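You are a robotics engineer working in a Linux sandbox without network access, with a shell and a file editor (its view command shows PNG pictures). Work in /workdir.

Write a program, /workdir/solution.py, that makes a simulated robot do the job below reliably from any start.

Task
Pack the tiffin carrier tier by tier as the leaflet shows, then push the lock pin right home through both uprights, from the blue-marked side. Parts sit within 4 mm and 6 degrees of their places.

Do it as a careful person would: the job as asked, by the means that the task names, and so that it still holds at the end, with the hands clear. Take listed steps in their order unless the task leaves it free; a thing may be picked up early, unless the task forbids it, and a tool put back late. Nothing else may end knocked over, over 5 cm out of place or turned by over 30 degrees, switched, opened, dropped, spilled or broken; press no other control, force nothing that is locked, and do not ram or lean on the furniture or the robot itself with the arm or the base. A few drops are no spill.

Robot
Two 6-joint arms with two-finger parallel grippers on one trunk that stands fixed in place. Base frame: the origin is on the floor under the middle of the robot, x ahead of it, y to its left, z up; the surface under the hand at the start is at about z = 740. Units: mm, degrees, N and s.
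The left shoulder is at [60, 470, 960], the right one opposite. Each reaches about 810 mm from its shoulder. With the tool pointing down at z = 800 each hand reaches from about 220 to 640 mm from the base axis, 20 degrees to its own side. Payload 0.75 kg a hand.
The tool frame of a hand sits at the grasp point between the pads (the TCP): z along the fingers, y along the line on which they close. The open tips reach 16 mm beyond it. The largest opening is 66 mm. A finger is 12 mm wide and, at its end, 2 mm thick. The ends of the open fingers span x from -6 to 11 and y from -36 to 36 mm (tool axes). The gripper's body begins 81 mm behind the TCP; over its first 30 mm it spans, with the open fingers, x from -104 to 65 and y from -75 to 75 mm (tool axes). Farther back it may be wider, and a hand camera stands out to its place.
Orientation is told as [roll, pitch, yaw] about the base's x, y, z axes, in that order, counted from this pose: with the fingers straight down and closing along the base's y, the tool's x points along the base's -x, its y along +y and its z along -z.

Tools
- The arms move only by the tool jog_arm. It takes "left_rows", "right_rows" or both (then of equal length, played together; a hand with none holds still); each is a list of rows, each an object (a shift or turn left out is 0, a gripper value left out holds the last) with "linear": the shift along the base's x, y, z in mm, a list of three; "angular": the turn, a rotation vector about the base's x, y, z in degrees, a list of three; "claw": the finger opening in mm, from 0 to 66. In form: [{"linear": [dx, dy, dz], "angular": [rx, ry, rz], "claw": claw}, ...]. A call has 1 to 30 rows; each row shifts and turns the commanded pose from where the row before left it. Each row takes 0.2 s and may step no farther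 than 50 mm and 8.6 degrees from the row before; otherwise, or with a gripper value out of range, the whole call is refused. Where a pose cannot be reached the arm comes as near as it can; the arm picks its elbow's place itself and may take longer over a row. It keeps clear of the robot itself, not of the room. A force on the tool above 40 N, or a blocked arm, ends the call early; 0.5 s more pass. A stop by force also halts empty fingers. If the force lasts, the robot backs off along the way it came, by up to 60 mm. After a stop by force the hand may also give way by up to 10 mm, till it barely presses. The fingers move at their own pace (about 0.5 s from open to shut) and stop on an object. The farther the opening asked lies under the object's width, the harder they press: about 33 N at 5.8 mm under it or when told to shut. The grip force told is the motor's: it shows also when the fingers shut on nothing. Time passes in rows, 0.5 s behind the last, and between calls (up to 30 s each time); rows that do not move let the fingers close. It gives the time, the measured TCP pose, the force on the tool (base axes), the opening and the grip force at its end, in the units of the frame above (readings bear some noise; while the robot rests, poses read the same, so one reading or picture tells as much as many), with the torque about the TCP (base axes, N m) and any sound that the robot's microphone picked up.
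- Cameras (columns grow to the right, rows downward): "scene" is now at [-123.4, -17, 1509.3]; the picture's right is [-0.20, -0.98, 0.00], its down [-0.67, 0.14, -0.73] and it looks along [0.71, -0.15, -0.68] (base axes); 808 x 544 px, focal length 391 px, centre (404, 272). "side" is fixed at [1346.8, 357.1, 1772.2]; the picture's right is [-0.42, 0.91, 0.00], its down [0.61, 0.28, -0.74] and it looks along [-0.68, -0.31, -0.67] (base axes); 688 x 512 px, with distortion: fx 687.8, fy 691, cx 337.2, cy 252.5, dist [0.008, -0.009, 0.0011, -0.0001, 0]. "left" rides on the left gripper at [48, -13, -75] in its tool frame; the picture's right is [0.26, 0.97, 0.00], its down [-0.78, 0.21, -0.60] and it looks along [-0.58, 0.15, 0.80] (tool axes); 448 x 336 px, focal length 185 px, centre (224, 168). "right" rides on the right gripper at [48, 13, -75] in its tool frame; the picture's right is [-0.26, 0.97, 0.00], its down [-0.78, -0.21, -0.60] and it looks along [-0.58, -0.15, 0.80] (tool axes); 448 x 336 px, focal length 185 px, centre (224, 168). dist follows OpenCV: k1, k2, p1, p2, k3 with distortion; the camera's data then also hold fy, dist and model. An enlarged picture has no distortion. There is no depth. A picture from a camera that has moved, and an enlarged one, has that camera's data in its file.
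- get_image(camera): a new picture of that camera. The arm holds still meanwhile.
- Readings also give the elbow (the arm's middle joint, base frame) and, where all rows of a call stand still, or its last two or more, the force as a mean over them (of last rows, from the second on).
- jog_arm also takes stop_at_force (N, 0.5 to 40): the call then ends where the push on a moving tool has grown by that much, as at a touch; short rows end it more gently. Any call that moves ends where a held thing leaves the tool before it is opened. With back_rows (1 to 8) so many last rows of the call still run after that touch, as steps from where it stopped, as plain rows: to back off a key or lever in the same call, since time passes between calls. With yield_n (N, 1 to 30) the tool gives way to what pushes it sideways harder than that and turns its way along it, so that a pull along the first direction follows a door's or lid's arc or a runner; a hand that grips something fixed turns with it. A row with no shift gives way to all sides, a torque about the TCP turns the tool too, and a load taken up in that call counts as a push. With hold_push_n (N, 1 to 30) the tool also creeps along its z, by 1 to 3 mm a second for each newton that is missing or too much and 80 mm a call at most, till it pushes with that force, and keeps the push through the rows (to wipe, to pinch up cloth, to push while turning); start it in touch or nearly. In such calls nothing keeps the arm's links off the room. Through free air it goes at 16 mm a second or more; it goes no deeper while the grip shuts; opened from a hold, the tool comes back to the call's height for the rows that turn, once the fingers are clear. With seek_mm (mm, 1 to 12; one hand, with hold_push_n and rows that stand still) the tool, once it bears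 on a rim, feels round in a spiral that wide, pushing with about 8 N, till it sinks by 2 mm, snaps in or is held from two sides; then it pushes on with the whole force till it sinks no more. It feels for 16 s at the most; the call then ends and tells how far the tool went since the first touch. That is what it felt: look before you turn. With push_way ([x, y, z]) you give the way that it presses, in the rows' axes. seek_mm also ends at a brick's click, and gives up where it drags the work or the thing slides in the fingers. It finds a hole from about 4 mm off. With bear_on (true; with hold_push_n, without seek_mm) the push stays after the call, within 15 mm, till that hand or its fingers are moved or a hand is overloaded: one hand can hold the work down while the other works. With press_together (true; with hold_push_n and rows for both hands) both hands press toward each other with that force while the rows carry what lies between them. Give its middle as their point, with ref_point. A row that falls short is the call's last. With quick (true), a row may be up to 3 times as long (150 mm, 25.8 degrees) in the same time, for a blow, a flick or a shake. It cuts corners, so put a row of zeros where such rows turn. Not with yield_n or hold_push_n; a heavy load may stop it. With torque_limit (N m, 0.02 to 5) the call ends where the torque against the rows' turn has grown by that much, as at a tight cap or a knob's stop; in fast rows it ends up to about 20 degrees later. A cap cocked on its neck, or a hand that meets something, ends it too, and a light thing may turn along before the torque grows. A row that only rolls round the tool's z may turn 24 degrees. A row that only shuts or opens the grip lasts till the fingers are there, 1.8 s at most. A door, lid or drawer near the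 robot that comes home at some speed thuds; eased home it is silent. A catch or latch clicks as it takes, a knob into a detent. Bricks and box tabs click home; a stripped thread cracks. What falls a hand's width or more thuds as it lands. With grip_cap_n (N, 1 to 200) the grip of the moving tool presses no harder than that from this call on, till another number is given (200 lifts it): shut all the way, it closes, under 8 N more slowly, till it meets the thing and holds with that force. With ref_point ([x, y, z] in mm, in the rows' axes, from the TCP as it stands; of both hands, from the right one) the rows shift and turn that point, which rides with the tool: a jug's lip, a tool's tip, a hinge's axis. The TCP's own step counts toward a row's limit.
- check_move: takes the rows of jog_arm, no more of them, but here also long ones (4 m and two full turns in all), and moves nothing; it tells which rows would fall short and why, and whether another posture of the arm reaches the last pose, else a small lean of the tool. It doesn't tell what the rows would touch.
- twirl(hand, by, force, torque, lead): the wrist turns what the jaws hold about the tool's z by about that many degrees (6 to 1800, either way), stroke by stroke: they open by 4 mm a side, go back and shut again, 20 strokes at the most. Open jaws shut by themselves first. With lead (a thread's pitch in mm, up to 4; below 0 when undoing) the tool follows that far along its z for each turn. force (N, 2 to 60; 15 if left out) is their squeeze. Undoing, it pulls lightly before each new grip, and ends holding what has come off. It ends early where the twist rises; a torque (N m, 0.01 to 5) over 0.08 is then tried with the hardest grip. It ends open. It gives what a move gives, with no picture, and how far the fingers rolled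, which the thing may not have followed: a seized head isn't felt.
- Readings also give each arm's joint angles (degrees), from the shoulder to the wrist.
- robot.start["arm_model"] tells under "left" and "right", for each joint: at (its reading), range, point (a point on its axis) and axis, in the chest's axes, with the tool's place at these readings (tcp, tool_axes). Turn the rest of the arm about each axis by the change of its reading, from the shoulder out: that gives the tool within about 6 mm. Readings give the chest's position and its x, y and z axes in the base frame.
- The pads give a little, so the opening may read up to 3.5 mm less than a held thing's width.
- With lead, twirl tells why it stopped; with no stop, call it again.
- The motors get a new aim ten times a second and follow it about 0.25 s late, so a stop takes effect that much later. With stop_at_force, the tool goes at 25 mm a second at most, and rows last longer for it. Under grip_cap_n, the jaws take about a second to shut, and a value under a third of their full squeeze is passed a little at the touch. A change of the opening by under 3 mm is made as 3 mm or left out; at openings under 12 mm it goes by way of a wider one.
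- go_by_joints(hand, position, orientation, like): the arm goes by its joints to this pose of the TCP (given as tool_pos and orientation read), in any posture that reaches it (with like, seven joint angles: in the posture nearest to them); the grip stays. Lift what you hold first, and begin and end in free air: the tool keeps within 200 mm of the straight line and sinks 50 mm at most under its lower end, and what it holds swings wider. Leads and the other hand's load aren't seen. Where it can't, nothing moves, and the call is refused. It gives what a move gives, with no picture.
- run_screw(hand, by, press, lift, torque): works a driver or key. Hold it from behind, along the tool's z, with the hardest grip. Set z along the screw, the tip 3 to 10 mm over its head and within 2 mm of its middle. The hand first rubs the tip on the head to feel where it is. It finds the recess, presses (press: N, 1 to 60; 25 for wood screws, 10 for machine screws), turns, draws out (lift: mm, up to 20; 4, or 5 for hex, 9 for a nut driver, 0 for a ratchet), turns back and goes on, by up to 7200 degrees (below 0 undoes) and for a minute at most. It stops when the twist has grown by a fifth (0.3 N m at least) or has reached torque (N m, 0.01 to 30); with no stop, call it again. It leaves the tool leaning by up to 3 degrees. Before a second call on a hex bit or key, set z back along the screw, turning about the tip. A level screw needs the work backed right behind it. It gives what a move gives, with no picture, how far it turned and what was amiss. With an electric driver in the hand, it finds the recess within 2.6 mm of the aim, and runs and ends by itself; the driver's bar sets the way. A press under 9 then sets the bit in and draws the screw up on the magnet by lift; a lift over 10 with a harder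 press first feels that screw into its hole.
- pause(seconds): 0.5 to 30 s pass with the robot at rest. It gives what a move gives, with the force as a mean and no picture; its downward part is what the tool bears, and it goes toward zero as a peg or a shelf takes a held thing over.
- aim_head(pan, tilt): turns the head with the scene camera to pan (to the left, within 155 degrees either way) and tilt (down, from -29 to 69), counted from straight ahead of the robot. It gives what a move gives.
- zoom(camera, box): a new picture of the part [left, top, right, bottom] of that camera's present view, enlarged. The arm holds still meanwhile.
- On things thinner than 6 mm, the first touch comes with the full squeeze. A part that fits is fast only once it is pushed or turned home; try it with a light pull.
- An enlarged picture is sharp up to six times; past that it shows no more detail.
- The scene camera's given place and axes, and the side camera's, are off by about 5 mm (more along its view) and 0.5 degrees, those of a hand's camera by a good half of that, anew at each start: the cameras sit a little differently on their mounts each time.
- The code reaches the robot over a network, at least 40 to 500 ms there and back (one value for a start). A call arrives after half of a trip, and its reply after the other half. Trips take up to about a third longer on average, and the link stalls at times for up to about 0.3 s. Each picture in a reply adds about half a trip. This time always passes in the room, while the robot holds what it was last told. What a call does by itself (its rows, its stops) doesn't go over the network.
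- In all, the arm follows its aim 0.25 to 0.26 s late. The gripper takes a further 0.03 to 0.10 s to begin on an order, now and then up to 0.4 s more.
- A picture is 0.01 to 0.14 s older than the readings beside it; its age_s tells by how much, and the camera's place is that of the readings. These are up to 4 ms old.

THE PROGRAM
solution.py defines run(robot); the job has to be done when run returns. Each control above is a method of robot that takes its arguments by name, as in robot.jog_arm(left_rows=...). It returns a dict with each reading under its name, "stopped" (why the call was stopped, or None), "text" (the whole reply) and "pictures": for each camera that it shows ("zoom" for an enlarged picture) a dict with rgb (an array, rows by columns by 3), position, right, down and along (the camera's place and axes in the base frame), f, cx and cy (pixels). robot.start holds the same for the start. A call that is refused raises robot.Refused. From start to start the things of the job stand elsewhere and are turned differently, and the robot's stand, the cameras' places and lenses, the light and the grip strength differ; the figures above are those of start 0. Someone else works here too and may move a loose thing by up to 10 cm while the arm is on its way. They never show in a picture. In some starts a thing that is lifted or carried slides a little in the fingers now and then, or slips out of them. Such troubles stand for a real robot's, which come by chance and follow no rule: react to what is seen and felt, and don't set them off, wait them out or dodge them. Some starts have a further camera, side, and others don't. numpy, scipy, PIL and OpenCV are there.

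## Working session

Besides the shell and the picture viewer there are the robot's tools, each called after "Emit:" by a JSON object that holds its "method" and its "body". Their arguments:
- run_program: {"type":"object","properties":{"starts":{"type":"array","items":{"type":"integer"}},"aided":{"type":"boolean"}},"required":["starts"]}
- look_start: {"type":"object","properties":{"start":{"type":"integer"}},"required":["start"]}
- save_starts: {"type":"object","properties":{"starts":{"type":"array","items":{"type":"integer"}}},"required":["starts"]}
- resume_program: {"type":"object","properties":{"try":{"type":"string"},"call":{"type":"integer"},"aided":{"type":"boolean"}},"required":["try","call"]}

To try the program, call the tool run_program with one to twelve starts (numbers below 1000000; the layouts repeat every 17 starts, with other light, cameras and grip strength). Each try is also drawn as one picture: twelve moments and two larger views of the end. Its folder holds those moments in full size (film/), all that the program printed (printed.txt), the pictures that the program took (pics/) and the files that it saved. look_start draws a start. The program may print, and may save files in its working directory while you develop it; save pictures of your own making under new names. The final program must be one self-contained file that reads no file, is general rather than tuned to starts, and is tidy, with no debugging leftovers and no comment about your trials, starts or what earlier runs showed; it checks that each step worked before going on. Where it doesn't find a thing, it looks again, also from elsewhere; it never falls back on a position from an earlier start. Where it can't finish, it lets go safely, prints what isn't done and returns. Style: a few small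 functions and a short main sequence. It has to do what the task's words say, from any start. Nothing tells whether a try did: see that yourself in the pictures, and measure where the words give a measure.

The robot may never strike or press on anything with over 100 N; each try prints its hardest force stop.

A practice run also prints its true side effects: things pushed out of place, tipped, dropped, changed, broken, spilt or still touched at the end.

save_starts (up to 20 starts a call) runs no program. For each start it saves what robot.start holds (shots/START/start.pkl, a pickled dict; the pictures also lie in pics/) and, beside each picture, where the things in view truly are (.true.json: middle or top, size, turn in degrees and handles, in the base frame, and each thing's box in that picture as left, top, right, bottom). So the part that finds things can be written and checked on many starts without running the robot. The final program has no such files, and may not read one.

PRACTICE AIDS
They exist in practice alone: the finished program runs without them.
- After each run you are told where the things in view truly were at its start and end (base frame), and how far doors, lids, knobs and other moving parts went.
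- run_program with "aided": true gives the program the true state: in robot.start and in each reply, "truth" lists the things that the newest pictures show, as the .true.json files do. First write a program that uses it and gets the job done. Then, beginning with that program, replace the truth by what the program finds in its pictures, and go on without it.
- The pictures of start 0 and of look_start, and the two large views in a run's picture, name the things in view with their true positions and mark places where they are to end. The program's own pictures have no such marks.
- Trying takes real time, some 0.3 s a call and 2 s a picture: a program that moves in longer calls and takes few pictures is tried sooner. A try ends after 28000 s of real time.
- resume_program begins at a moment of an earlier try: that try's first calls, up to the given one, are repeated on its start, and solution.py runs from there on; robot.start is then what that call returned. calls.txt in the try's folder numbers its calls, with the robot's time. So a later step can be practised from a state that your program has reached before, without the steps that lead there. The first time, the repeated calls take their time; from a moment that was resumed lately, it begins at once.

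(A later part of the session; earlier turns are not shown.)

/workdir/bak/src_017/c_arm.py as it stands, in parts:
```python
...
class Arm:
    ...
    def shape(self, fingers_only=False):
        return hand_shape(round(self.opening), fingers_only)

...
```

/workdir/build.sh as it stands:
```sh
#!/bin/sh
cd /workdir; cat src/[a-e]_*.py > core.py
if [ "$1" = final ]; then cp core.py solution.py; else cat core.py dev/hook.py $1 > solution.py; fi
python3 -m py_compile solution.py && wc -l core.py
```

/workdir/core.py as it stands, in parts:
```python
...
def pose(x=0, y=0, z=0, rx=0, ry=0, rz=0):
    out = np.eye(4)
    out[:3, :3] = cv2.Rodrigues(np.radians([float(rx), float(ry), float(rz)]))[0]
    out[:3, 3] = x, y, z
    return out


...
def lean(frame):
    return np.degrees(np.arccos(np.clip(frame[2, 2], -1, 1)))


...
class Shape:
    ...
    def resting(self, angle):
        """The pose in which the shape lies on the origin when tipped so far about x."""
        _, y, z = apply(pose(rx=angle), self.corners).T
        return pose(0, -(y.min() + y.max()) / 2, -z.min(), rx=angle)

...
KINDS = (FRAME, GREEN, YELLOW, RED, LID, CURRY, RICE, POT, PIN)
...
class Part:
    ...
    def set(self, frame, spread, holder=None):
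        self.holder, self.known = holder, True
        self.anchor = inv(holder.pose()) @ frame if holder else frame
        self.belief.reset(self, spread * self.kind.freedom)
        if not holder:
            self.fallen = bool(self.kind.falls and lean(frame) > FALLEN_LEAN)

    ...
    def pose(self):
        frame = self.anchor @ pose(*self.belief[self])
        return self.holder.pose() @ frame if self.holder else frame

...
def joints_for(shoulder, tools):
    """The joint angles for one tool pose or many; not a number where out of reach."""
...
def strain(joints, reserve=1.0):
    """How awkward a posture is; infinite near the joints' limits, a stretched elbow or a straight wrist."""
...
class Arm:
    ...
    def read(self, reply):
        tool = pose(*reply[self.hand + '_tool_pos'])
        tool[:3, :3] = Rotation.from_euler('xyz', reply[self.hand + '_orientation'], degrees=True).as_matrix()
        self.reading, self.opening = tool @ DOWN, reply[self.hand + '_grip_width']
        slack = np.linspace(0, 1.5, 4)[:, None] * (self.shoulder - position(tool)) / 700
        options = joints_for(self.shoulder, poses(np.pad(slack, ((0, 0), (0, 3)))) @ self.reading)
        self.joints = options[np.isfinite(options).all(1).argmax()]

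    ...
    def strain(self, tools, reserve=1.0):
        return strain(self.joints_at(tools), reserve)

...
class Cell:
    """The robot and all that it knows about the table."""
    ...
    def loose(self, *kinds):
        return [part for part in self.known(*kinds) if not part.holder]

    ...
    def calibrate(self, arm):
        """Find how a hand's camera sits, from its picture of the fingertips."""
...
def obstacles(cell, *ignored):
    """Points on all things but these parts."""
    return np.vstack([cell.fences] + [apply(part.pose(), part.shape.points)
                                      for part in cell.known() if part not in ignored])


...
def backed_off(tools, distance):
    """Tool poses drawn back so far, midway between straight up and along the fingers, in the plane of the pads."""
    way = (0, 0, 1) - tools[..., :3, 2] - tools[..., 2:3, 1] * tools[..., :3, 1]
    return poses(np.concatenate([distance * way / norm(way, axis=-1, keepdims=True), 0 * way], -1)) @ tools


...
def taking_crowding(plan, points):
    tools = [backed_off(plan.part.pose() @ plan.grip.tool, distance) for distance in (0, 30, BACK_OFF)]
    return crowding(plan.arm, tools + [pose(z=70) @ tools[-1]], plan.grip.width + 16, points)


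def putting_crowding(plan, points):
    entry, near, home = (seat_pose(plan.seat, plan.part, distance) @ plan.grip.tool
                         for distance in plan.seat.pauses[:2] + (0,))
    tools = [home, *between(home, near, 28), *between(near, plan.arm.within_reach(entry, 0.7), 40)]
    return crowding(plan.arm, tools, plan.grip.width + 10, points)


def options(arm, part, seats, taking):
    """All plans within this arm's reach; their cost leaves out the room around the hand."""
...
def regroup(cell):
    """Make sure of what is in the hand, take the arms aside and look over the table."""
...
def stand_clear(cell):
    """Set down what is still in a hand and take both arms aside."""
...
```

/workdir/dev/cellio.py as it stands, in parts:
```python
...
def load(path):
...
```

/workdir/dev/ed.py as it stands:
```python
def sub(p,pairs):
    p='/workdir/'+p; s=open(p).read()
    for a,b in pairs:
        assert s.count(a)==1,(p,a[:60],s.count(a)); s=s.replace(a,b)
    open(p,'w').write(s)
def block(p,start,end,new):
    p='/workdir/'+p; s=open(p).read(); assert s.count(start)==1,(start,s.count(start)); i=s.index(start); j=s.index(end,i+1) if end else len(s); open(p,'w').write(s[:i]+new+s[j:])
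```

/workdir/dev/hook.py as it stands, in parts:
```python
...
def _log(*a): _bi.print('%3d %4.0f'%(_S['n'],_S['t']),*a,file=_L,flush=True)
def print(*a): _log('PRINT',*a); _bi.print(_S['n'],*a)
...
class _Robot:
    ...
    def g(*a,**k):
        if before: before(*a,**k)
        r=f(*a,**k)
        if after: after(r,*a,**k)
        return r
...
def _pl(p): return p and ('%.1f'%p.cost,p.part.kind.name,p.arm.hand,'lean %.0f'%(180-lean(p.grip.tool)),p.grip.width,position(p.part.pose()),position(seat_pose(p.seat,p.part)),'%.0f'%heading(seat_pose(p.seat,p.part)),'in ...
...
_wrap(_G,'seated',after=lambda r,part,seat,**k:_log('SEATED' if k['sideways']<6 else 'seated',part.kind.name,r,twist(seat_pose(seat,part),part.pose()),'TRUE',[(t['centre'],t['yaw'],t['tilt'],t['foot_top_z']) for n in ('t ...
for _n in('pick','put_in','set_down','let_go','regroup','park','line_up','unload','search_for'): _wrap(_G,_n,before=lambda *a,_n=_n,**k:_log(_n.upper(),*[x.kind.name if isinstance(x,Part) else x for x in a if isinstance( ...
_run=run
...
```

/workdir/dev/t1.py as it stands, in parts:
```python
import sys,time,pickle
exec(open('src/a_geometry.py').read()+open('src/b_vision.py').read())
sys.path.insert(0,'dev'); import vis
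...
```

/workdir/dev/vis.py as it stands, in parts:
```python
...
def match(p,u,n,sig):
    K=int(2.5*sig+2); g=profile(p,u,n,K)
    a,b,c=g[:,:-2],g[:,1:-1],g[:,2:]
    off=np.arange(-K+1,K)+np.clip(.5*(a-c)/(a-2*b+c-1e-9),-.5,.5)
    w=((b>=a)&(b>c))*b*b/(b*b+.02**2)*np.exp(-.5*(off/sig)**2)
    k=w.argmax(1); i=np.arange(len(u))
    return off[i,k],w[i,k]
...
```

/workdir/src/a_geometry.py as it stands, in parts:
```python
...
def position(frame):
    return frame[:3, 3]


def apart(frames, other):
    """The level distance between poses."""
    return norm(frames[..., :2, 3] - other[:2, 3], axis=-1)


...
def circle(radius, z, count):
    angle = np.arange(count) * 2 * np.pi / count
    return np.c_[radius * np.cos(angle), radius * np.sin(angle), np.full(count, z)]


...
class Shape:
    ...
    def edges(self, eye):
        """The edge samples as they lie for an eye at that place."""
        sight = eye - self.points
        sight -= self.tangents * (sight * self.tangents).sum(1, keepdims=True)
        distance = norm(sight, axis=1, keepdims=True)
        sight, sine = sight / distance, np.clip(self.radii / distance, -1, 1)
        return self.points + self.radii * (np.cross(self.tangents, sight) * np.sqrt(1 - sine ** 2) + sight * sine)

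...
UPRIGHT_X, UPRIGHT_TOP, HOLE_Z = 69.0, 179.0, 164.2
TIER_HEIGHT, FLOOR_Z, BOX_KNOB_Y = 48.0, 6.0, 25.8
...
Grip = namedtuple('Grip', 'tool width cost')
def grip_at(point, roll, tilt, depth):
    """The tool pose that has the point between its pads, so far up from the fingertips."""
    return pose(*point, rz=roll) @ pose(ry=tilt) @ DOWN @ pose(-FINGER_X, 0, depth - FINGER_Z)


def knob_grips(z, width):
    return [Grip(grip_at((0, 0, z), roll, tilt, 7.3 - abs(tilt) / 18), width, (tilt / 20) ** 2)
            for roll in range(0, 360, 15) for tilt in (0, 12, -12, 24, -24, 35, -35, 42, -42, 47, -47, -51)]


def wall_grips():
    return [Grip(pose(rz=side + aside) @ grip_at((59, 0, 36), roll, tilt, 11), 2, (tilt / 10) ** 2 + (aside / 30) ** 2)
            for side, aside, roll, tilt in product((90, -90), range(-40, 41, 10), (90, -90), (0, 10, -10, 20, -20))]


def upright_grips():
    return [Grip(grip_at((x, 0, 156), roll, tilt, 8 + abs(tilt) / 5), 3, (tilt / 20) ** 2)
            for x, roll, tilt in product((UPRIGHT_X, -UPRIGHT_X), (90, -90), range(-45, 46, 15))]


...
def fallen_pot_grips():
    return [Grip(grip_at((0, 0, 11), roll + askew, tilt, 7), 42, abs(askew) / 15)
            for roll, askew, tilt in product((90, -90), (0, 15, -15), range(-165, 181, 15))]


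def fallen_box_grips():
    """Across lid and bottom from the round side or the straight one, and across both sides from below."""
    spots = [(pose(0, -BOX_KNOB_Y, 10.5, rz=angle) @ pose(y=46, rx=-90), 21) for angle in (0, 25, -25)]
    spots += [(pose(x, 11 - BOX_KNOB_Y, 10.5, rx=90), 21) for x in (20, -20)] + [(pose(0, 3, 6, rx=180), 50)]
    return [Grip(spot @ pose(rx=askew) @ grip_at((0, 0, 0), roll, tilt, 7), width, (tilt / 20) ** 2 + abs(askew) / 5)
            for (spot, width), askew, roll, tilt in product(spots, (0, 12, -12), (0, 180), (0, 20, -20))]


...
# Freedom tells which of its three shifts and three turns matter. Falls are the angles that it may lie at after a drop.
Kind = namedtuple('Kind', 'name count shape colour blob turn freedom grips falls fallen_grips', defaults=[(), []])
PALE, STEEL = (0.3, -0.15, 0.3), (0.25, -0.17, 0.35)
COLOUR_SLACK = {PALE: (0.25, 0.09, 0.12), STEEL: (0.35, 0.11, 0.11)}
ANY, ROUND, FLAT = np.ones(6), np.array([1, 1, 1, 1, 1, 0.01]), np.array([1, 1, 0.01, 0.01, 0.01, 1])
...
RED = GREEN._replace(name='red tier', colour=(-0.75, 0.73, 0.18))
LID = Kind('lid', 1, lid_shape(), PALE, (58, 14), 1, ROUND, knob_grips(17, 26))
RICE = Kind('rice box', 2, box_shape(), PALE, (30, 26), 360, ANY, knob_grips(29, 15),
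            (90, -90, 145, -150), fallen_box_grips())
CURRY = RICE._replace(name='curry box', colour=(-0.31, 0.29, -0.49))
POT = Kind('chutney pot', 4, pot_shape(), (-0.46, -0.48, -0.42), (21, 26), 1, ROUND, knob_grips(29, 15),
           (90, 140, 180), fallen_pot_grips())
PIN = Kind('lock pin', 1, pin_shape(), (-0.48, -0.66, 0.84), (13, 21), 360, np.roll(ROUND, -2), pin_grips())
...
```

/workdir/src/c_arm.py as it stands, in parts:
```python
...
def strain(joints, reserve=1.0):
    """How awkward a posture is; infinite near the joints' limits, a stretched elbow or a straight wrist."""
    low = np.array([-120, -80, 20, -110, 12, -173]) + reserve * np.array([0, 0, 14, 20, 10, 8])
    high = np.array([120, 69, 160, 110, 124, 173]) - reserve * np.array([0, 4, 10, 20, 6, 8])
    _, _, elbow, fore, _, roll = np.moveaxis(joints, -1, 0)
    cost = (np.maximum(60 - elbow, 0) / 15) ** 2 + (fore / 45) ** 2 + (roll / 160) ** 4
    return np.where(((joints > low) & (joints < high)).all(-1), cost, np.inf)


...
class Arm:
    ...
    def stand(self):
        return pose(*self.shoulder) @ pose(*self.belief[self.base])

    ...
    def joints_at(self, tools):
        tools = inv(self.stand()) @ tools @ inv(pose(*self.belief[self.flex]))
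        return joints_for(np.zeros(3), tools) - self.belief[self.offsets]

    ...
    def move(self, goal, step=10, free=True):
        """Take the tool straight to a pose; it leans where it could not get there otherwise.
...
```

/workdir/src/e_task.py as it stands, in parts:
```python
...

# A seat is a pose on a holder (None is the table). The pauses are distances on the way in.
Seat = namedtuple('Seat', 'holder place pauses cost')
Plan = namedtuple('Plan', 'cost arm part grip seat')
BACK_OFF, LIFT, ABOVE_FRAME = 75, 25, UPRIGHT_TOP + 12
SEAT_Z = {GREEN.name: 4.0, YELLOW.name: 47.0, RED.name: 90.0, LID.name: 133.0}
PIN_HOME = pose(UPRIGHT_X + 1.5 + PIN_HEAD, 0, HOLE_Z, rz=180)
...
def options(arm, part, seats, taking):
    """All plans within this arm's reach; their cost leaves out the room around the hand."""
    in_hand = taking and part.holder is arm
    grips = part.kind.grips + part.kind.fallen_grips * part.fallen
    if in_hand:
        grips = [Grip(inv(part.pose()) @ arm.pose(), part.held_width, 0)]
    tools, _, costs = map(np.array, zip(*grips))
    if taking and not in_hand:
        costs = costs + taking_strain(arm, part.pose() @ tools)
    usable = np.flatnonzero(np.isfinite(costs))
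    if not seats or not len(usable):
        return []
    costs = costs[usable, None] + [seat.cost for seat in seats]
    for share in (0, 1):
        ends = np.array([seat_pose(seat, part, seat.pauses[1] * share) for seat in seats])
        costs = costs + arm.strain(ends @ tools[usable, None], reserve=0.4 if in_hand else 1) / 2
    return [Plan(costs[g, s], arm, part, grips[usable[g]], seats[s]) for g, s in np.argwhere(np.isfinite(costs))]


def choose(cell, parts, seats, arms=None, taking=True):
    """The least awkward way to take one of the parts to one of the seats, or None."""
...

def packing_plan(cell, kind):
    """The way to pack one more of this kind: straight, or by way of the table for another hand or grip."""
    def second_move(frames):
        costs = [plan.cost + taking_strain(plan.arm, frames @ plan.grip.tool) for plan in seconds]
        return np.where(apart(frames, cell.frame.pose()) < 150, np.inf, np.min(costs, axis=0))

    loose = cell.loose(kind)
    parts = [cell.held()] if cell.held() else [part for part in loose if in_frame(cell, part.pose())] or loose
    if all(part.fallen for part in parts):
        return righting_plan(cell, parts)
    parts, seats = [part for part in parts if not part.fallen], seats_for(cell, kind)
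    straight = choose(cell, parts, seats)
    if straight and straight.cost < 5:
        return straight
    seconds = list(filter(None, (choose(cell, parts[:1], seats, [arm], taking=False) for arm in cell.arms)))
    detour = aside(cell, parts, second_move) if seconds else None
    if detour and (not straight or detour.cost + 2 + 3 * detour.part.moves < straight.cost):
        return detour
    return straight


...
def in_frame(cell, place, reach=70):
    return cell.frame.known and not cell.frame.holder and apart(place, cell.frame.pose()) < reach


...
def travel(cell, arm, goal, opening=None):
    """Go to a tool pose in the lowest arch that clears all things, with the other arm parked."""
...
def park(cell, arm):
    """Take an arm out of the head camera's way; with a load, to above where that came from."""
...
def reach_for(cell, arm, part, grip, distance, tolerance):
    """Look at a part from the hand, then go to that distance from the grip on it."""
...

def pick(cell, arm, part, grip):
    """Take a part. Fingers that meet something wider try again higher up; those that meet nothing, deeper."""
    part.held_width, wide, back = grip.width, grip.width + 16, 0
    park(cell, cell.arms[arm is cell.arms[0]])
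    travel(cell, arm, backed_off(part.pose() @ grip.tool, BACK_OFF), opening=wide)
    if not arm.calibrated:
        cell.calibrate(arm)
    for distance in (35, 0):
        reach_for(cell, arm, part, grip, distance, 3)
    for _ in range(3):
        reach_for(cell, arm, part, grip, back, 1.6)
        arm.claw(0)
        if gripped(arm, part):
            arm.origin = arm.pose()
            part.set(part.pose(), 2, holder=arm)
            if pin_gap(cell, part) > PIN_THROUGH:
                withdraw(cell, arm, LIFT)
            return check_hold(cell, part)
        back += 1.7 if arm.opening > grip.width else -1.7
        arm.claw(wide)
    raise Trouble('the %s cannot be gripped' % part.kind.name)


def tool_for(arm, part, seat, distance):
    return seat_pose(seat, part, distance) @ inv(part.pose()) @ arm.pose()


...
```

```bash
cd /workdir && cat > dev/moved.py <<'EOF'
import pickle,glob,re,numpy as np,sys
np.set_printoptions(precision=0,suppress=True)
def D(p): return min(np.hypot(p[0]-60,p[1]-470),np.hypot(p[0]-60,p[1]+470))
runs=0
for d in sorted(glob.glob('/workdir/runs/0[23]*_start*')):
    try: R=pickle.load(open(d+'/rec.pkl','rb')); L=open(d+'/log.txt').read().split('\n')
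    except Exception: continue
    runs+=1
    ev=[(int(l.split()[0]),l) for l in L if re.match(r'\s*\d+\s+\d+ PICK',l)]
    for n,l in ev:
        kind=l.split('PICK ')[1].strip(); name={'frame':'tiffin frame','lid':'tiffin lid'}.get(kind,kind)
        before=[r for r in R if r['pic']<=n]; after=[r for r in R if r['pic']>n][:3]
        claw=[int(x.split()[0]) for x in L if ' claw 0 ' in x and int(x.split()[0])>n][:1]
        after=[r for r in R if n<r['pic']<(claw[0] if claw else 1e9)]
        if not before or not after: continue
        A=[np.array(t['centre']) for t in before[-1]['truth'].get(name,[])]
        for r in after[:40]:
            B=[np.array(t['centre']) for t in r['truth'].get(name,[])]
            new=[b for b in B if A and min(np.linalg.norm(b-a) for a in A)>25 and b[2]<(832 if kind=='frame' else 775)]
            gone=[a for a in A if B and min(np.linalg.norm(b-a) for b in B)>25]
            pair=[(np.linalg.norm(a-b),a,b) for a in gone for b in new if np.linalg.norm(a-b)<105]
            if pair:
                m,a,b=min(pair,key=lambda x:x[0]); print(d[14:],n,kind,a,b,'by %.0f D %.0f->%.0f'%(m,D(a),D(b))); break
print(runs)
EOF
python3 dev/moved.py | awk '!seen[$1 $6 $7 $8]++' | cut -c1-120
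```

```text
021_start10 250 rice box [ 424. -533.  757.] [ 394. -530.  757.] by 30 D 369->339
021_start14 500 chutney pot [ 685. -284.  757.] [ 681. -334.  757.] by 50 D 652->636
021_start6 319 chutney pot [443. 169. 757.] [404. 128. 757.] by 57 D 487->485
022_start36 202 yellow tier [397. 417. 770.] [388. 511. 764.] by 95 D 341->331
022_start37 201 rice box [634. -53. 757.] [616.   3. 757.] by 59 D 709->726
022_start50 259 chutney pot [ 553. -189.  757.] [ 526. -125.  757.] by 69 D 567->580
023_start35 21 frame [535.  14. 829.] [611. -33. 829.] by 89 D 658->703
023_start56 68 frame [457.  74. 829.] [406.  59. 829.] by 53 D 561->537
023_start61 277 rice box [615.  69. 757.] [647.  10. 757.] by 67 D 685->746
023_start64 314 chutney pot [ 394. -312.  766.] [ 368. -232.  766.] by 84 D 369->389
024_start0 66 curry box [ 548. -328.  766.] [ 497. -292.  766.] by 62 D 508->472
031_start75 284 chutney pot [ 427. -284.  766.] [ 403. -358.  766.] by 78 D 411->361
031_start78 66 rice box [ 370. -151.  757.] [ 408. -107.  757.] by 58 D 445->503
032_start79 406 curry box [ 454. -201.  766.] [ 379. -210.  766.] by 76 D 477->412
032_start84 355 chutney pot [ 720. -376.  757.] [ 635. -333.  757.] by 95 D 667->591
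034_start103 204 rice box [ 667. -165.  766.] [ 755. -132.  757.] by 94 D 679->773
034_start111 349 chutney pot [ 697. -396.  757.] [ 674. -306.  757.] by 93 D 641->636
64
```

```bash
cd /workdir && python3 - <<'EOF'
import pickle,glob
s=pickle.load(open(glob.glob('shots/*/start.pkl')[0],'rb'))
m=s['arm_model']['right']
for k in m: print(k,m[k])
EOF
cat dev/right.py | head -60; ls dev
```

```text
at [49.95, 5.48, 0.0, 78.51, -0.03, 97.31, 49.65]
range [[-175.0, 175.0], [-104.0, 70.0], [0.0, 0.0], [2.0, 178.0], [-175.0, 175.0], [-105.0, 126.0], [-175.0, 175.0]]
point [[60.0, -470.0, -48.0], [60.0, -470.0, 0.0], [60.0, -470.0, 0.0], [116.6, -402.7, 292.9], [244.5, -250.4, 313.9], [308.5, -174.3, 324.3], [307.1, -176.1, 219.6]]
axis [[0.0, 0.0, 1.0], [-0.7655, 0.6434, 0.0], [0.0, 0.0, 0.0], [-0.7655, 0.6434, 0.0], [0.6399, 0.7613, 0.1046], [-0.7655, 0.6434, -0.0006], [-0.0142, -0.0177, -0.9997]]
slides [False, False, False, False, False, False, False]
tcp [305.8, -177.8, 124.6]
tool_axes [[-0.9999, -0.0043, 0.0134], [-0.0045, 0.9998, -0.0177], [-0.0134, -0.0177, -0.9998]]


def _first(cell, picture):
    import glob
    best = None
    for f in glob.glob('/workdir/runs/%s/cell*.pkl' % _STAGE):
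        rgb, fo, cen, cam, _ = _pk.load(open(f, 'rb'))['view']
        d = abs(rgb - picture.rgb).mean()
        if not best or d < best[0]:
            best = d, TableView(Picture(dict(rgb=rgb, f=fo, cx=cen[0], cy=cen[1])), cell.head.pose(), [])
    return best[1]


_STAGE = '024_*'


def _run(robot):
    cell = Cell(robot)
    for arm in cell.arms:
        park(cell, arm)
    picture = cell.head.overview()
    for kind in KINDS:
        if not kind.falls:
            cell.find_all(cell.head, picture, kind)
    cell.first_view = _first(cell, picture)
    for kind in (CURRY, RICE, POT):
        cell.find_all(cell.head, picture, kind)
    for k in range(24):
        try:
            if cell.stale:
                regroup(cell)
            fallen = [cell.held()] if cell.held() else [p for p in cell.known() if p.fallen]
            if not fallen:
                break
            plan = righting_plan(cell, fallen)
            _log('PLAN', _pl(plan), plan and lean(plan.seat.place))
            if not plan:
                _dump(cell, 'cell%04d.pkl' % _S['n']); print('no plan')
                if not cell.held(): break
                unload(cell, cell.held())
            elif not plan.part.holder:
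                pick(cell, plan.arm, plan.part, plan.grip)
            else:
                set_down(cell, plan.arm, plan.part, plan.seat)
        except Trouble as t:
            print('T', t); cell.stale = True
    stand_clear(cell)
    print([(p.kind.name, p.known and round(lean(p.pose()))) for p in cell.stock if p.kind.falls])
acc.py
an1.py
an2.py
an3.py
an4.py
an5.py
an6.py
an7.py
an8.py
ba.py
ba2.py
base.py
blobb.py
cellio.py
check.py
col.py
col2.py
e1.py
e2.py
e3.py
e4.py
e5.py
e6.py
e7.py
ed.py
f1.py
fake.py
feat.py
findb.py
findv.py
fing.py
hook.py
jumps.py
lay.py
lid2.py
lid3.py
m1.py
moved.py
plot.py
r1.py
r2.py
r3.py
r4.py
rep.py
right.py
room.py
s.sh
scale.py
servo.py
shapefit.py
strange.py
sum.py
t1.py
topple.py
unused.py
vis.py
```

View /workdir/runs/034_start103/film.png

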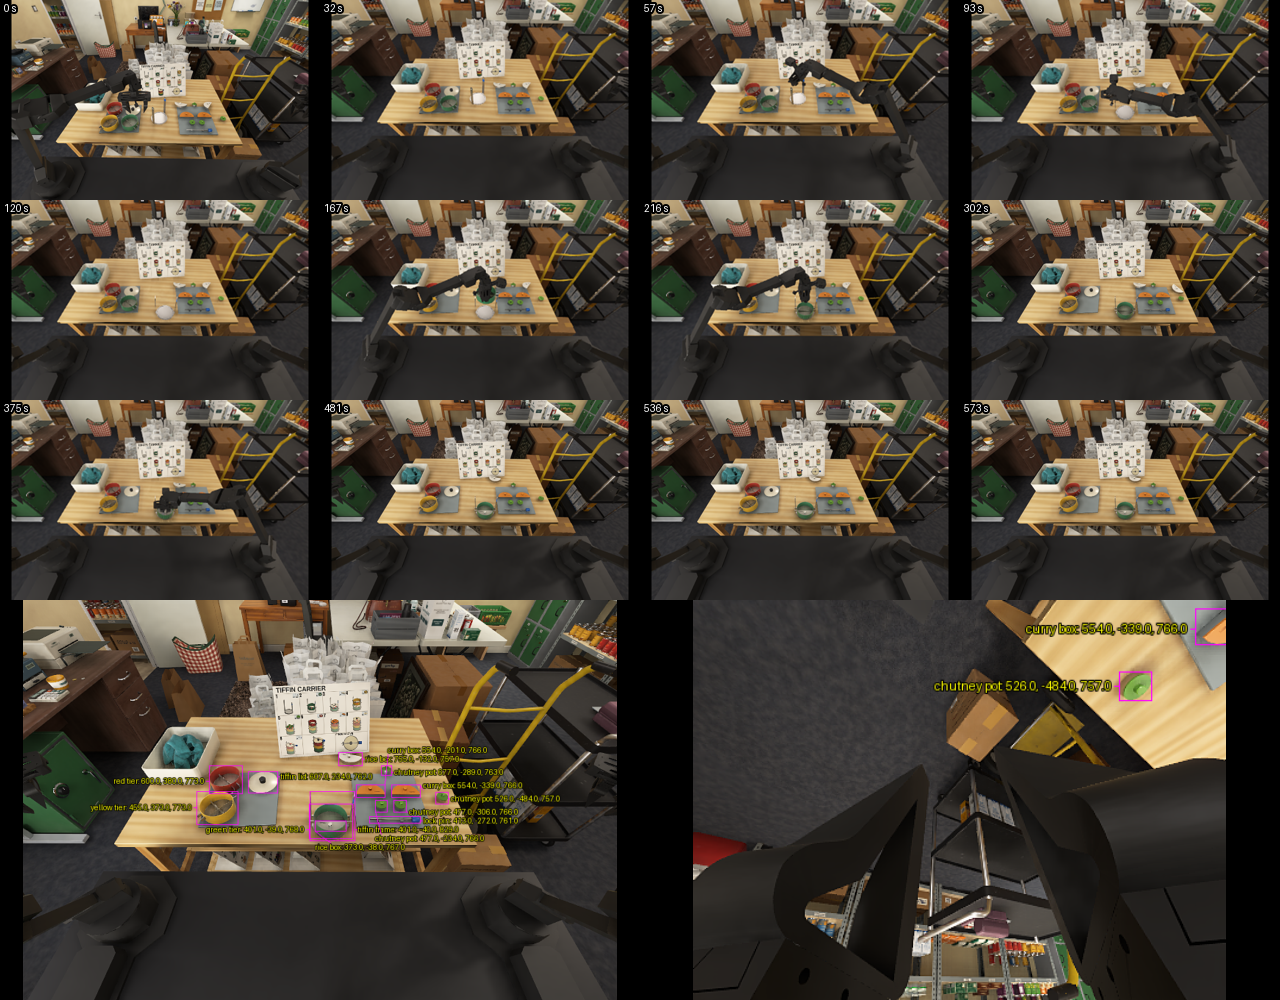

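```bash
cd /workdir && cat dev/cellio.py; cat > dev/far.py <<'EOF'
import json,glob,sys,numpy as np,collections
sys.path.insert(0,'/workdir')
def D(p): return min(np.hypot(p[0]-60,p[1]-470),np.hypot(p[0]-60,p[1]+470))
far=collections.defaultdict(dict)
for f in glob.glob('/workdir/shots/*/pics/*.true.json')+glob.glob('/workdir/shots/*/*.true.json'):
    s=int(f.split('/')[3]); j=json.load(open(f)); j=j if isinstance(j,list) else j.get('things',j)
    for t in j:
        c=t.get('centre') or t.get('middle')
        if c is not None: far[t['name']][s%17]=max(far[t['name']].get(s%17,0),round(D(c)))
for k,v in far.items(): print(k,len(v),sorted(v.values())[::-1][:8])
from core import *
sh=np.array([60,-470,960.])
for kind in KINDS:
    out=[]
    for h in range(0,360,30):
        best=0
        T=np.array([g.tool for g in kind.grips])
        for d in range(560,860,4):
            t=pose(60+d,-470,740,rz=h)@kind.shape.resting(0)@T
            ok=np.isfinite(strain(joints_for(sh,t),.3))&np.isfinite(strain(joints_for(sh,pose(z=25)@t),.3))&np.isfinite(strain(joints_for(sh,backed_off(t,75)),.3))
            if ok.any(): best=d
        out.append(best)
    print(kind.name,out)
EOF
python3 dev/far.py
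```

```text
import sys,pickle,json,glob; sys.path.insert(0,'/workdir')
from core import *
import core
np.set_printoptions(precision=1,suppress=True,linewidth=200)
class R:
    def get_image(s,camera): return s.start
def load(path):
    st=pickle.load(open(path,'rb'))
    r=R(); r.start=pickle.load(open('/workdir/shots/0/start.pkl','rb'))
    c=object.__new__(Cell); c.robot=r; c.belief=Belief(); c.arms=[Arm(h,r,c.belief) for h in('left','right')]
    for a,(j,o,b) in zip(c.arms,st['arms']):
        a.joints,a.opening=j,o
        for k,v in zip(a.keys(),b): c.belief[k][:]=v
    c.stock=[Part(k,c.belief) for k in KINDS for _ in range(k.count)]; c.frame=c.stock[0]; c.fences=st['fences']; c.stale=False
    for p,(k,T,h,m) in zip(c.stock,st['stock']):
        p.moves=m
        if k: p.set(T,1,None if h is None else c.arms[h=='right'] if isinstance(h,str) else c.stock[h])
    rgb,f,cen,cam,out=st['view']
    c.view=TableView(Picture(dict(rgb=rgb,f=f,cx=cen[0],cy=cen[1])),cam,[])
    c.view.outlines={c.stock[i]:np.unpackbits(o)[:rgb.shape[0]*rgb.shape[1]].reshape(rgb.shape[:2]) for i,o in out.items()}
    return c
tiffin frame 17 [660, 658, 648, 640, 636, 631, 607, 602]
green tier 17 [489, 487, 476, 468, 453, 444, 439, 405]
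rice box 17 [709, 679, 671, 642, 634, 626, 601, 600]
yellow tier 17 [413, 407, 391, 369, 368, 356, 346, 341]
chutney pot 17 [667, 662, 655, 652, 649, 643, 641, 640]
red tier 17 [595, 550, 547, 529, 519, 513, 507, 505]
curry box 17 [577, 564, 562, 559, 559, 547, 540, 508]
tiffin lid 17 [675, 624, 610, 596, 569, 564, 558, 545]
lock pin 17 [425, 407, 405, 403, 392, 391, 354, 354]
tier board 16 [510, 499, 493, 474, 468, 465, 463, 455]
pot board 17 [512, 506, 501, 497, 484, 472, 442, 442]
frame [628, 716, 748, 728, 748, 716, 628, 716, 748, 728, 748, 716]
green tier [688, 688, 688, 684, 688, 688, 688, 688, 688, 684, 688, 688]
yellow tier [688, 688, 688, 684, 688, 688, 688, 688, 688, 684, 688, 688]
red tier [688, 688, 688, 684, 688, 688, 688, 688, 688, 684, 688, 688]
lid [728, 728, 728, 728, 728, 728, 728, 728, 728, 728, 728, 728]
curry box [732, 732, 732, 728, 732, 732, 732, 736, 736, 736, 736, 736]
rice box [732, 732, 732, 728, 732, 732, 732, 736, 736, 736, 736, 736]
chutney pot [732, 732, 732, 732, 732, 732, 732, 732, 732, 732, 732, 732]
lock pin [696, 680, 636, 592, 632, 676, 688, 676, 632, 592, 636, 680]
```

```bash
cd /workdir && python3 - <<'EOF'
import sys; sys.path.insert(0,'dev')
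from ed import sub
sub('src/a_geometry.py',[
("""            for roll in range(0, 360, 15) for tilt in (0, 12, -12, 24, -24, 35, -35, 42, -42, 47, -47, -51)]
""","""            for roll in range(0, 360, 15) for tilt in (0, 12, -12, 24, -24, 35, -35, 42, -42, 47, -47, -51, -56)]


def touches(spots):
    \"\"\"Grips of no width, with the lower edge of the shut fingertips on one of these spots.\"\"\"
    return [Grip(grip_at(spot, roll, tilt, 0) @ pose(-5.5), 0, (tilt / 20) ** 2)
            for spot, roll, tilt in product(spots, range(0, 360, 15), (-20, -35, -45, -52, -58))]
"""),
("""    return [Grip(grip_at((x, 0, 156), roll, tilt, 8 + abs(tilt) / 5), 3, (tilt / 20) ** 2)
            for x, roll, tilt in product((UPRIGHT_X, -UPRIGHT_X), (90, -90), range(-45, 46, 15))]
""","""    \"\"\"On the faces of an upright or, less firmly, on its edges.\"\"\"
    ways = (90, 3, 0), (-90, 3, 0), (0, 18, 8), (180, 18, 8)
    return [Grip(grip_at((x, 0, 156), roll, tilt, 8 + abs(tilt) / 5), width, cost + (tilt / 20) ** 2)
            for x, (roll, width, cost), tilt in product((UPRIGHT_X, -UPRIGHT_X), ways, range(-60, 61, 15))]
"""),
("""Kind = namedtuple('Kind', 'name count shape colour blob turn freedom grips falls fallen_grips', defaults=[(), []])
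""","""Kind = namedtuple('Kind', 'name count shape colour blob turn freedom grips touches falls fallen_grips',
                  defaults=[[], (), []])
"""),
("""ROUND, knob_grips(17, 26))""","""ROUND, knob_grips(17, 26), touches(circle(40, 6.8, 12)))"""),
("""            (90, -90, 145, -150), fallen_box_grips())""","""            touches(circle(40, 21, 16)[1:8] - (0, BOX_KNOB_Y - 1, 0)), (90, -90, 145, -150), fallen_box_grips())"""),
("""           (90, 140, 180), fallen_pot_grips())""","""           touches([(0, 0, 34)]), (90, 140, 180), fallen_pot_grips())"""),
])
sub('src/c_arm.py',[("""np.array([120, 69, 160, 110, 124, 173]) - reserve * np.array([0, 4, 10, 20, 6, 8])""","""np.array([120, 70, 160, 110, 124, 173]) - reserve * np.array([0, 5, 10, 20, 6, 8])""")])
sub('src/e_task.py',[
("""# A seat is a pose on a holder (None is the table). The pauses are distances on the way in.
""","""# A seat is a pose on a holder (None is the table). The pauses are distances on the way in; sliding has none.
"""),
("""BACK_OFF, LIFT, ABOVE_FRAME = 75, 25, UPRIGHT_TOP + 12
""","""BACK_OFF, LIFT, ABOVE_FRAME, SLIDING = 75, 25, UPRIGHT_TOP + 12, (0, 0)
"""),
("""    in_hand = taking and part.holder is arm
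    grips = part.kind.grips + part.kind.fallen_grips * part.fallen
    if in_hand:
        grips = [Grip(inv(part.pose()) @ arm.pose(), part.held_width, 0)]
    tools, _, costs = map(np.array, zip(*grips))
""","""    in_hand = taking and part.holder is arm
    grips = part.kind.grips + part.kind.fallen_grips * part.fallen
    if in_hand:
        grips = [Grip(inv(part.pose()) @ arm.pose(), part.held_width, 0)]
    if seats and seats[0].pauses is SLIDING:
        grips = part.kind.touches
    tools, _, costs = map(np.array, zip(*grips))
"""),
("""def packing_plan(cell, kind):
""","""def sliding_plan(cell, part):
    \"\"\"The way to slide a part that no hand can take towards the nearer arm, or None.\"\"\"
    arm = min(cell.arms, key=lambda arm: apart(part.pose(), arm.stand()))
    if part.holder or not part.kind.touches or in_frame(cell, part.pose(), 130):
        return None
    way = (arm.shoulder - position(part.pose()))[:2]
    return choose(cell, [part], [Seat(None, pose(*45 * way / norm(way)) @ part.pose(), SLIDING, 0)], [arm])


def packing_plan(cell, kind):
"""),
("""        return detour
    return straight
""","""        return detour
    return straight or sliding_plan(cell, parts[0])
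"""),
("""def tool_for(arm, part, seat, distance):
""","""def slide(cell, arm, part, grip, seat):
    \"\"\"Press the shut fingertips lightly on a part and draw it to its seat.\"\"\"
    way = pose(*position(seat.place) - position(part.pose()))
    approach(cell, arm, part, grip, 1, (35, 8, 5))
    pressing = pose(z=-9) @ part.pose() @ grip.tool
    for goal in (pressing, way @ pressing, pose(z=45) @ way @ pressing):
        arm.move(goal, step=4, free=False)
    part.set(way @ part.pose(), 8 * FLAT)
    cell.stale = True


def tool_for(arm, part, seat, distance):
"""),
("""def pick(cell, arm, part, grip):
    \"\"\"Take a part. Fingers that meet something wider try again higher up; those that meet nothing, deeper.\"\"\"
    part.held_width, wide, back = grip.width, grip.width + 16, 0
    park(cell, cell.arms[arm is cell.arms[0]])
    travel(cell, arm, backed_off(part.pose() @ grip.tool, BACK_OFF), opening=wide)
    if not arm.calibrated:
        cell.calibrate(arm)
    for distance in (35, 0):
        reach_for(cell, arm, part, grip, distance, 3)
""","""def approach(cell, arm, part, grip, opening, distances):
    \"\"\"Bring a hand to a grip by way of these distances from it, with the other arm parked.\"\"\"
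    park(cell, cell.arms[arm is cell.arms[0]])
    travel(cell, arm, backed_off(part.pose() @ grip.tool, BACK_OFF), opening=grip.width + 16)
    if not arm.calibrated:
        cell.calibrate(arm)
    if opening != grip.width + 16:
        arm.claw(opening)
    for distance in distances:
        reach_for(cell, arm, part, grip, distance, 3)


def pick(cell, arm, part, grip):
    \"\"\"Take a part. Fingers that meet something wider try again higher up; those that meet nothing, deeper.\"\"\"
    part.held_width, wide, back = grip.width, grip.width + 16, 0
    approach(cell, arm, part, grip, wide, (35, 0))
"""),
("""    if not plan.part.holder:
        pick(cell, plan.arm, plan.part, plan.grip)
""","""    if plan.seat.pauses is SLIDING:
        slide(cell, plan.arm, plan.part, plan.grip, plan.seat)
    elif not plan.part.holder:
        pick(cell, plan.arm, plan.part, plan.grip)
"""),
])
sub('dev/hook.py',[("for _n in('pick',","for _n in('slide','pick',")])
EOF
./build.sh && python3 dev/far.py | tail -9; python3 - <<'EOF'
import sys,glob; sys.path.insert(0,'/workdir/dev')
from cellio import *
import time
f=sorted(glob.glob('/workdir/runs/034_start103/cell*.pkl'))[-1]; c=load(f)
t=time.time(); p=packing_plan(c,RICE); print(f,time.time()-t)
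print(p and (p.cost,p.seat.pauses,p.grip.tool,p.arm.joints_at(p.part.pose()@p.grip.tool)))
EOF
```

```text
1774 core.py
frame [836, 792, 780, 764, 780, 792, 836, 792, 780, 764, 780, 792]
green tier [688, 688, 688, 688, 688, 688, 688, 688, 688, 688, 688, 688]
yellow tier [688, 688, 688, 688, 688, 688, 688, 688, 688, 688, 688, 688]
red tier [688, 688, 688, 688, 688, 688, 688, 688, 688, 688, 688, 688]
lid [732, 732, 732, 732, 732, 732, 732, 732, 732, 732, 732, 732]
curry box [740, 736, 736, 736, 736, 736, 740, 740, 740, 740, 740, 740]
rice box [740, 736, 736, 736, 736, 736, 740, 740, 740, 740, 740, 740]
chutney pot [740, 740, 740, 740, 740, 740, 740, 740, 740, 740, 740, 740]
lock pin [696, 684, 636, 596, 636, 680, 692, 680, 636, 596, 636, 684]
/workdir/runs/034_start103/cell0329.pkl 1.862257480621338
None
```

```bash
cd /workdir && python3 - <<'EOF'
import sys,glob; sys.path.insert(0,'/workdir/dev')
from cellio import *
f=sorted(glob.glob('/workdir/runs/034_start103/cell*.pkl'))[-1]; c=load(f)
part=c.loose(RICE)[0]; arm=c.arms[1]; print(part.pose(),arm.stand(),c.belief[arm.offsets],c.belief[arm.flex])
way = (arm.shoulder - position(part.pose()))[:2]
seat=Seat(None, pose(*45 * way / norm(way)) @ part.pose(), SLIDING, 0)
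o=sorted(options(arm,part,[seat],True),key=lambda p:p.cost); print(len(o))
pts=obstacles(c,part)
for p in o[:12]: print(round(p.cost,1),180-lean(p.grip.tool),position(p.grip.tool),arm.joints_at(part.pose()@p.grip.tool),taking_crowding(p,pts),putting_crowding(p,pts))
T=np.array([part.pose()@g.tool for g in RICE.touches]); J=arm.joints_at(T); i=np.nanargmin(J[:,1]); print(J[i],180-lean(T[i]),position(T[i]))
F=c.fences; print(F[(F[:,2]==760)&(F[:,1]<0)][::3])
EOF
```

```text
[[   0.3   -0.9    0.   746.3]
 [   0.9    0.3   -0.  -131.8]
 [   0.     0.     1.   745.1]
 [   0.     0.     0.     1. ]] [[   1.     0.     0.    59. ]
 [  -0.     1.    -0.  -471.2]
 [  -0.     0.     1.   960. ]
 [   0.     0.     0.     1. ]] [-0.3 -0.3  0.3  1.4  1.  -0.6] [ 0.  0.  0. -0.  0. -0.]
0
[ 24.8  66.5  50.5  18.1   4.  -20. ] 57.995525353813605 [ 725.3 -161.8  781.6]
[[ 793.  -18.  760.]
 [ 796.  -33.  760.]
 [ 805.  -75.  760.]
 [ 808. -132.  760.]
 [ 808.  -96.  760.]
 [ 811. -174.  760.]
 [ 814. -201.  760.]
 [ 820. -231.  760.]
 [ 856. -240.  760.]
 [ 928. -249.  760.]
 [ 946. -252.  760.]
 [ 955. -252.  760.]]
```

```bash
cd /workdir && python3 - <<'EOF'
import sys,glob; sys.path.insert(0,'/workdir/dev')
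from cellio import *
f=sorted(glob.glob('/workdir/runs/034_start103/cell*.pkl'))[-1]; c=load(f)
part=c.loose(RICE)[0]; arm=c.arms[1]
for tilt in (-35,-40,-43,-45,-47,-50,-52):
    T=np.array([part.pose()@grip_at(s,r,tilt,0)@pose(-5.5) for s in circle(40, 21, 16)[1:8] - (0, BOX_KNOB_Y - 1, 0) for r in range(0,360,15)])
    J=arm.joints_at(T); i=np.nanargmin(np.nan_to_num(J[:,1],nan=99)); print(tilt,J[i],arm.joints_at(pose(z=25)@T[i]),arm.joints_at(backed_off(T[i],75)),position(T[i]), (T[i]@[2.5+5.5,0,16.4,1])[:3])
EOF
```

```text
-35 [ 21.6   nan   nan  26.8  67.3 -55.3] [ 21.6   nan   nan  26.8  67.3 -55.3] [ 20.2   nan   nan  27.3  68.  -56.6] [ 766.1 -102.4  784.1] [767.  -99.7 766.1]
-40 [ 20.6   nan   nan  31.7  65.1 -58. ] [ 20.6   nan   nan  31.7  65.1 -58. ] [ 19.    nan   nan  32.3  66.  -59.5] [ 765.6 -103.9  783.8] [767.  -99.7 766.1]
-43 [24.9 76.8 20.8  0.5 38.2 -2.4] [24.9 73.7 22.3  0.4 39.8 -2.3] [24.8 57.2 46.6  0.9 32.  -2.9] [ 729.2 -159.9  783.5] [ 734.  -157.5  766.1]
-45 [24.9 73.2 29.1  1.  31.5 -2.9] [24.9 70.3 30.2  0.8 33.3 -2.7] [24.8 55.7 50.8  1.4 27.4 -3.4] [ 728.7 -160.1  783.3] [ 734.  -157.5  766.1]
-47 [24.9 71.1 34.4  1.5 26.3 -3.4] [24.9 68.2 35.5  1.3 28.2 -3.2] [24.8 54.4 54.5  2.  23.  -4. ] [ 728.1 -160.4  783.1] [ 734.  -157.5  766.1]
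-50 [24.9 69.  40.3  2.7 19.5 -4.6] [24.9 66.  41.5  2.3 21.3 -4.3] [24.8 52.9 59.3  3.5 16.7 -5.6] [ 727.3 -160.8  782.8] [ 734.  -157.5  766.1]
-52 [24.8 68.1 43.5  3.9 15.3 -5.9] [24.8 65.  44.7  3.4 17.1 -5.3] [24.7 52.1 62.2  5.3 12.6 -7.3] [ 726.8 -161.   782.5] [ 734.  -157.5  766.1]
```

```bash
cd /workdir && python3 - <<'EOF'
import sys; sys.path.insert(0,'dev')
from ed import sub
sub('src/a_geometry.py',[
("47, -47, -51, -56)]","47, -47, -51)]"),
("""    return [Grip(grip_at(spot, roll, tilt, 0) @ pose(-5.5), 0, (tilt / 20) ** 2)
            for spot, roll, tilt in product(spots, range(0, 360, 15), (-20, -35, -45, -52, -58))]
""","""    return [Grip(grip_at(spot, roll, tilt, 0) @ pose(-5.5), 0, (tilt / 20) ** 2 + cost)
            for spot, roll, tilt in product(spots, range(0, 360, 15), (-20, -35, -45, -50, -53))]
"""),
("def touches(spots):","def touches(spots, cost=0):"),
("""            touches(circle(40, 21, 16)[1:8] - (0, BOX_KNOB_Y - 1, 0)), (90, -90, 145, -150), fallen_box_grips())""",
"""            box_touches(), (90, -90, 145, -150), fallen_box_grips())"""),
("""def wall_grips():""","""def box_touches():
    inner, outer = (circle(radius, 21, 24)[1:12] - (0, BOX_KNOB_Y, 0) for radius in (41, 46))
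    return touches(inner[1:-1]) + touches(outer, cost=8)


def wall_grips():"""),
])
sub('src/c_arm.py',[("""np.array([120, 70, 160, 110, 124, 173]) - reserve * np.array([0, 5, 10, 20, 6, 8])""","""np.array([120, 70.5, 160, 110, 124, 173]) - reserve * np.array([0, 5.5, 10, 20, 6, 8])"""),
("""np.array([-120, -80, 20, -110, 12, -173]) + reserve * np.array([0, 0, 14, 20, 10, 8])""","""np.array([-120, -80, 20, -110, 5, -173]) + reserve * np.array([0, 0, 14, 20, 17, 8])""")])
EOF
cat > dev/slide.py <<'EOF'


def _run(robot):
    cell = Cell(robot)
    regroup(cell)
    for k in range(4):
        try:
            if cell.stale:
                regroup(cell)
            part = max(cell.loose(RICE), key=lambda p: p.pose()[0, 3])
            plan = sliding_plan(cell, part)
            _log('PLAN', _pl(plan), plan and position(plan.grip.tool))
            if not plan:
                print('no plan'); break
            slide(cell, plan.arm, plan.part, plan.grip, plan.seat)
            if k >= 1: break
        except Trouble as t:
            print('T', t); cell.stale = True
    regroup(cell)
    for kind in (POT, LID):
        part = max(cell.loose(kind), key=lambda p: p.pose()[0, 3])
        plan = sliding_plan(cell, part)
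        _log('PLAN', _pl(plan), plan and position(plan.grip.tool))
        if plan: slide(cell, plan.arm, plan.part, plan.grip, plan.seat); regroup(cell)
    stand_clear(cell)
EOF
./build.sh dev/slide.py; python3 - <<'EOF'
import sys,glob; sys.path.insert(0,'/workdir/dev')
from cellio import *
import time
f=sorted(glob.glob('/workdir/runs/034_start103/cell*.pkl'))[-1]; c=load(f)
t=time.time(); p=packing_plan(c,RICE); print(f,time.time()-t)
print(p and (p.cost,p.seat.pauses,p.grip.tool,p.arm.joints_at(p.part.pose()@p.grip.tool)))
EOF
```

```text
1779 core.py
/workdir/runs/034_start103/cell0329.pkl 1.861097812652588
None
```

Emit:
{"method": "resume_program", "body": {"try": "034_start103", "call": 212, "aided": true}}

```text
start 103: the program ran to its end; ended at 677 s after 117 calls; force stops 0; side effects: none; picture: runs/035_start103/film.png
truly, at the start (base frame, mm): tiffin frame middle [535.0, 14.0, 829.0], turned -37.0 degrees; green tier middle [461.0, 228.0, 773.0], turned 48.0 degrees; rice box middle [667.0, -165.0, 766.0], turned 72.0 degrees; rice box middle [675.0, -396.0, 764.0], turned -34.0 degrees; yellow tier middle [455.0, 373.0, 773.0], turned -42.0 degrees; chutney pot middle [526.0, -484.0, 757.0], turned -173.0 degrees; chutney pot middle [477.0, -234.0, 766.0], turned -90.0 degrees; chutney pot middle [477.0, -306.0, 766.0], turned -90.0 degrees; chutney pot middle [677.0, -289.0, 763.0], turned 92.0 degrees; red tier middle [600.0, 380.0, 773.0], turned 48.0 degrees; curry box middle [554.0, -201.0, 766.0], turned -90.0 degrees; curry box middle [554.0, -339.0, 766.0], turned -90.0 degrees; tiffin lid middle [607.0, 234.0, 762.0], turned -87.0 degrees; lock pin middle [413.0, -272.0, 761.0], turned 91.0 degrees;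 tier board middle [531.0, 304.0, 744.0], turned -87.0 degrees
truly, at the end (base frame, mm): tiffin frame middle [401.0, -40.0, 829.0], turned -90.0 degrees; green tier middle [401.0, -39.0, 768.0], turned -91.0 degrees; rice box middle [755.0, -132.0, 757.0], turned 71.0 degrees; rice box middle [373.0, -38.0, 767.0], turned 89.0 degrees; yellow tier middle [455.0, 373.0, 773.0], turned -42.0 degrees; chutney pot middle [526.0, -484.0, 757.0], turned -173.0 degrees; chutney pot middle [477.0, -234.0, 766.0], turned -90.0 degrees; chutney pot middle [477.0, -306.0, 766.0], turned -90.0 degrees; chutney pot middle [677.0, -289.0, 763.0], turned 92.0 degrees; red tier middle [600.0, 380.0, 773.0], turned 48.0 degrees; curry box middle [554.0, -201.0, 766.0], turned -90.0 degrees; curry box middle [554.0, -339.0, 766.0], turned -90.0 degrees; tiffin lid middle [602.0, 234.0, 762.0], turned -90.0 degrees; lock pin middle [413.0, -272.0, 761.0], turned 90.0 degrees
25 no plan
```

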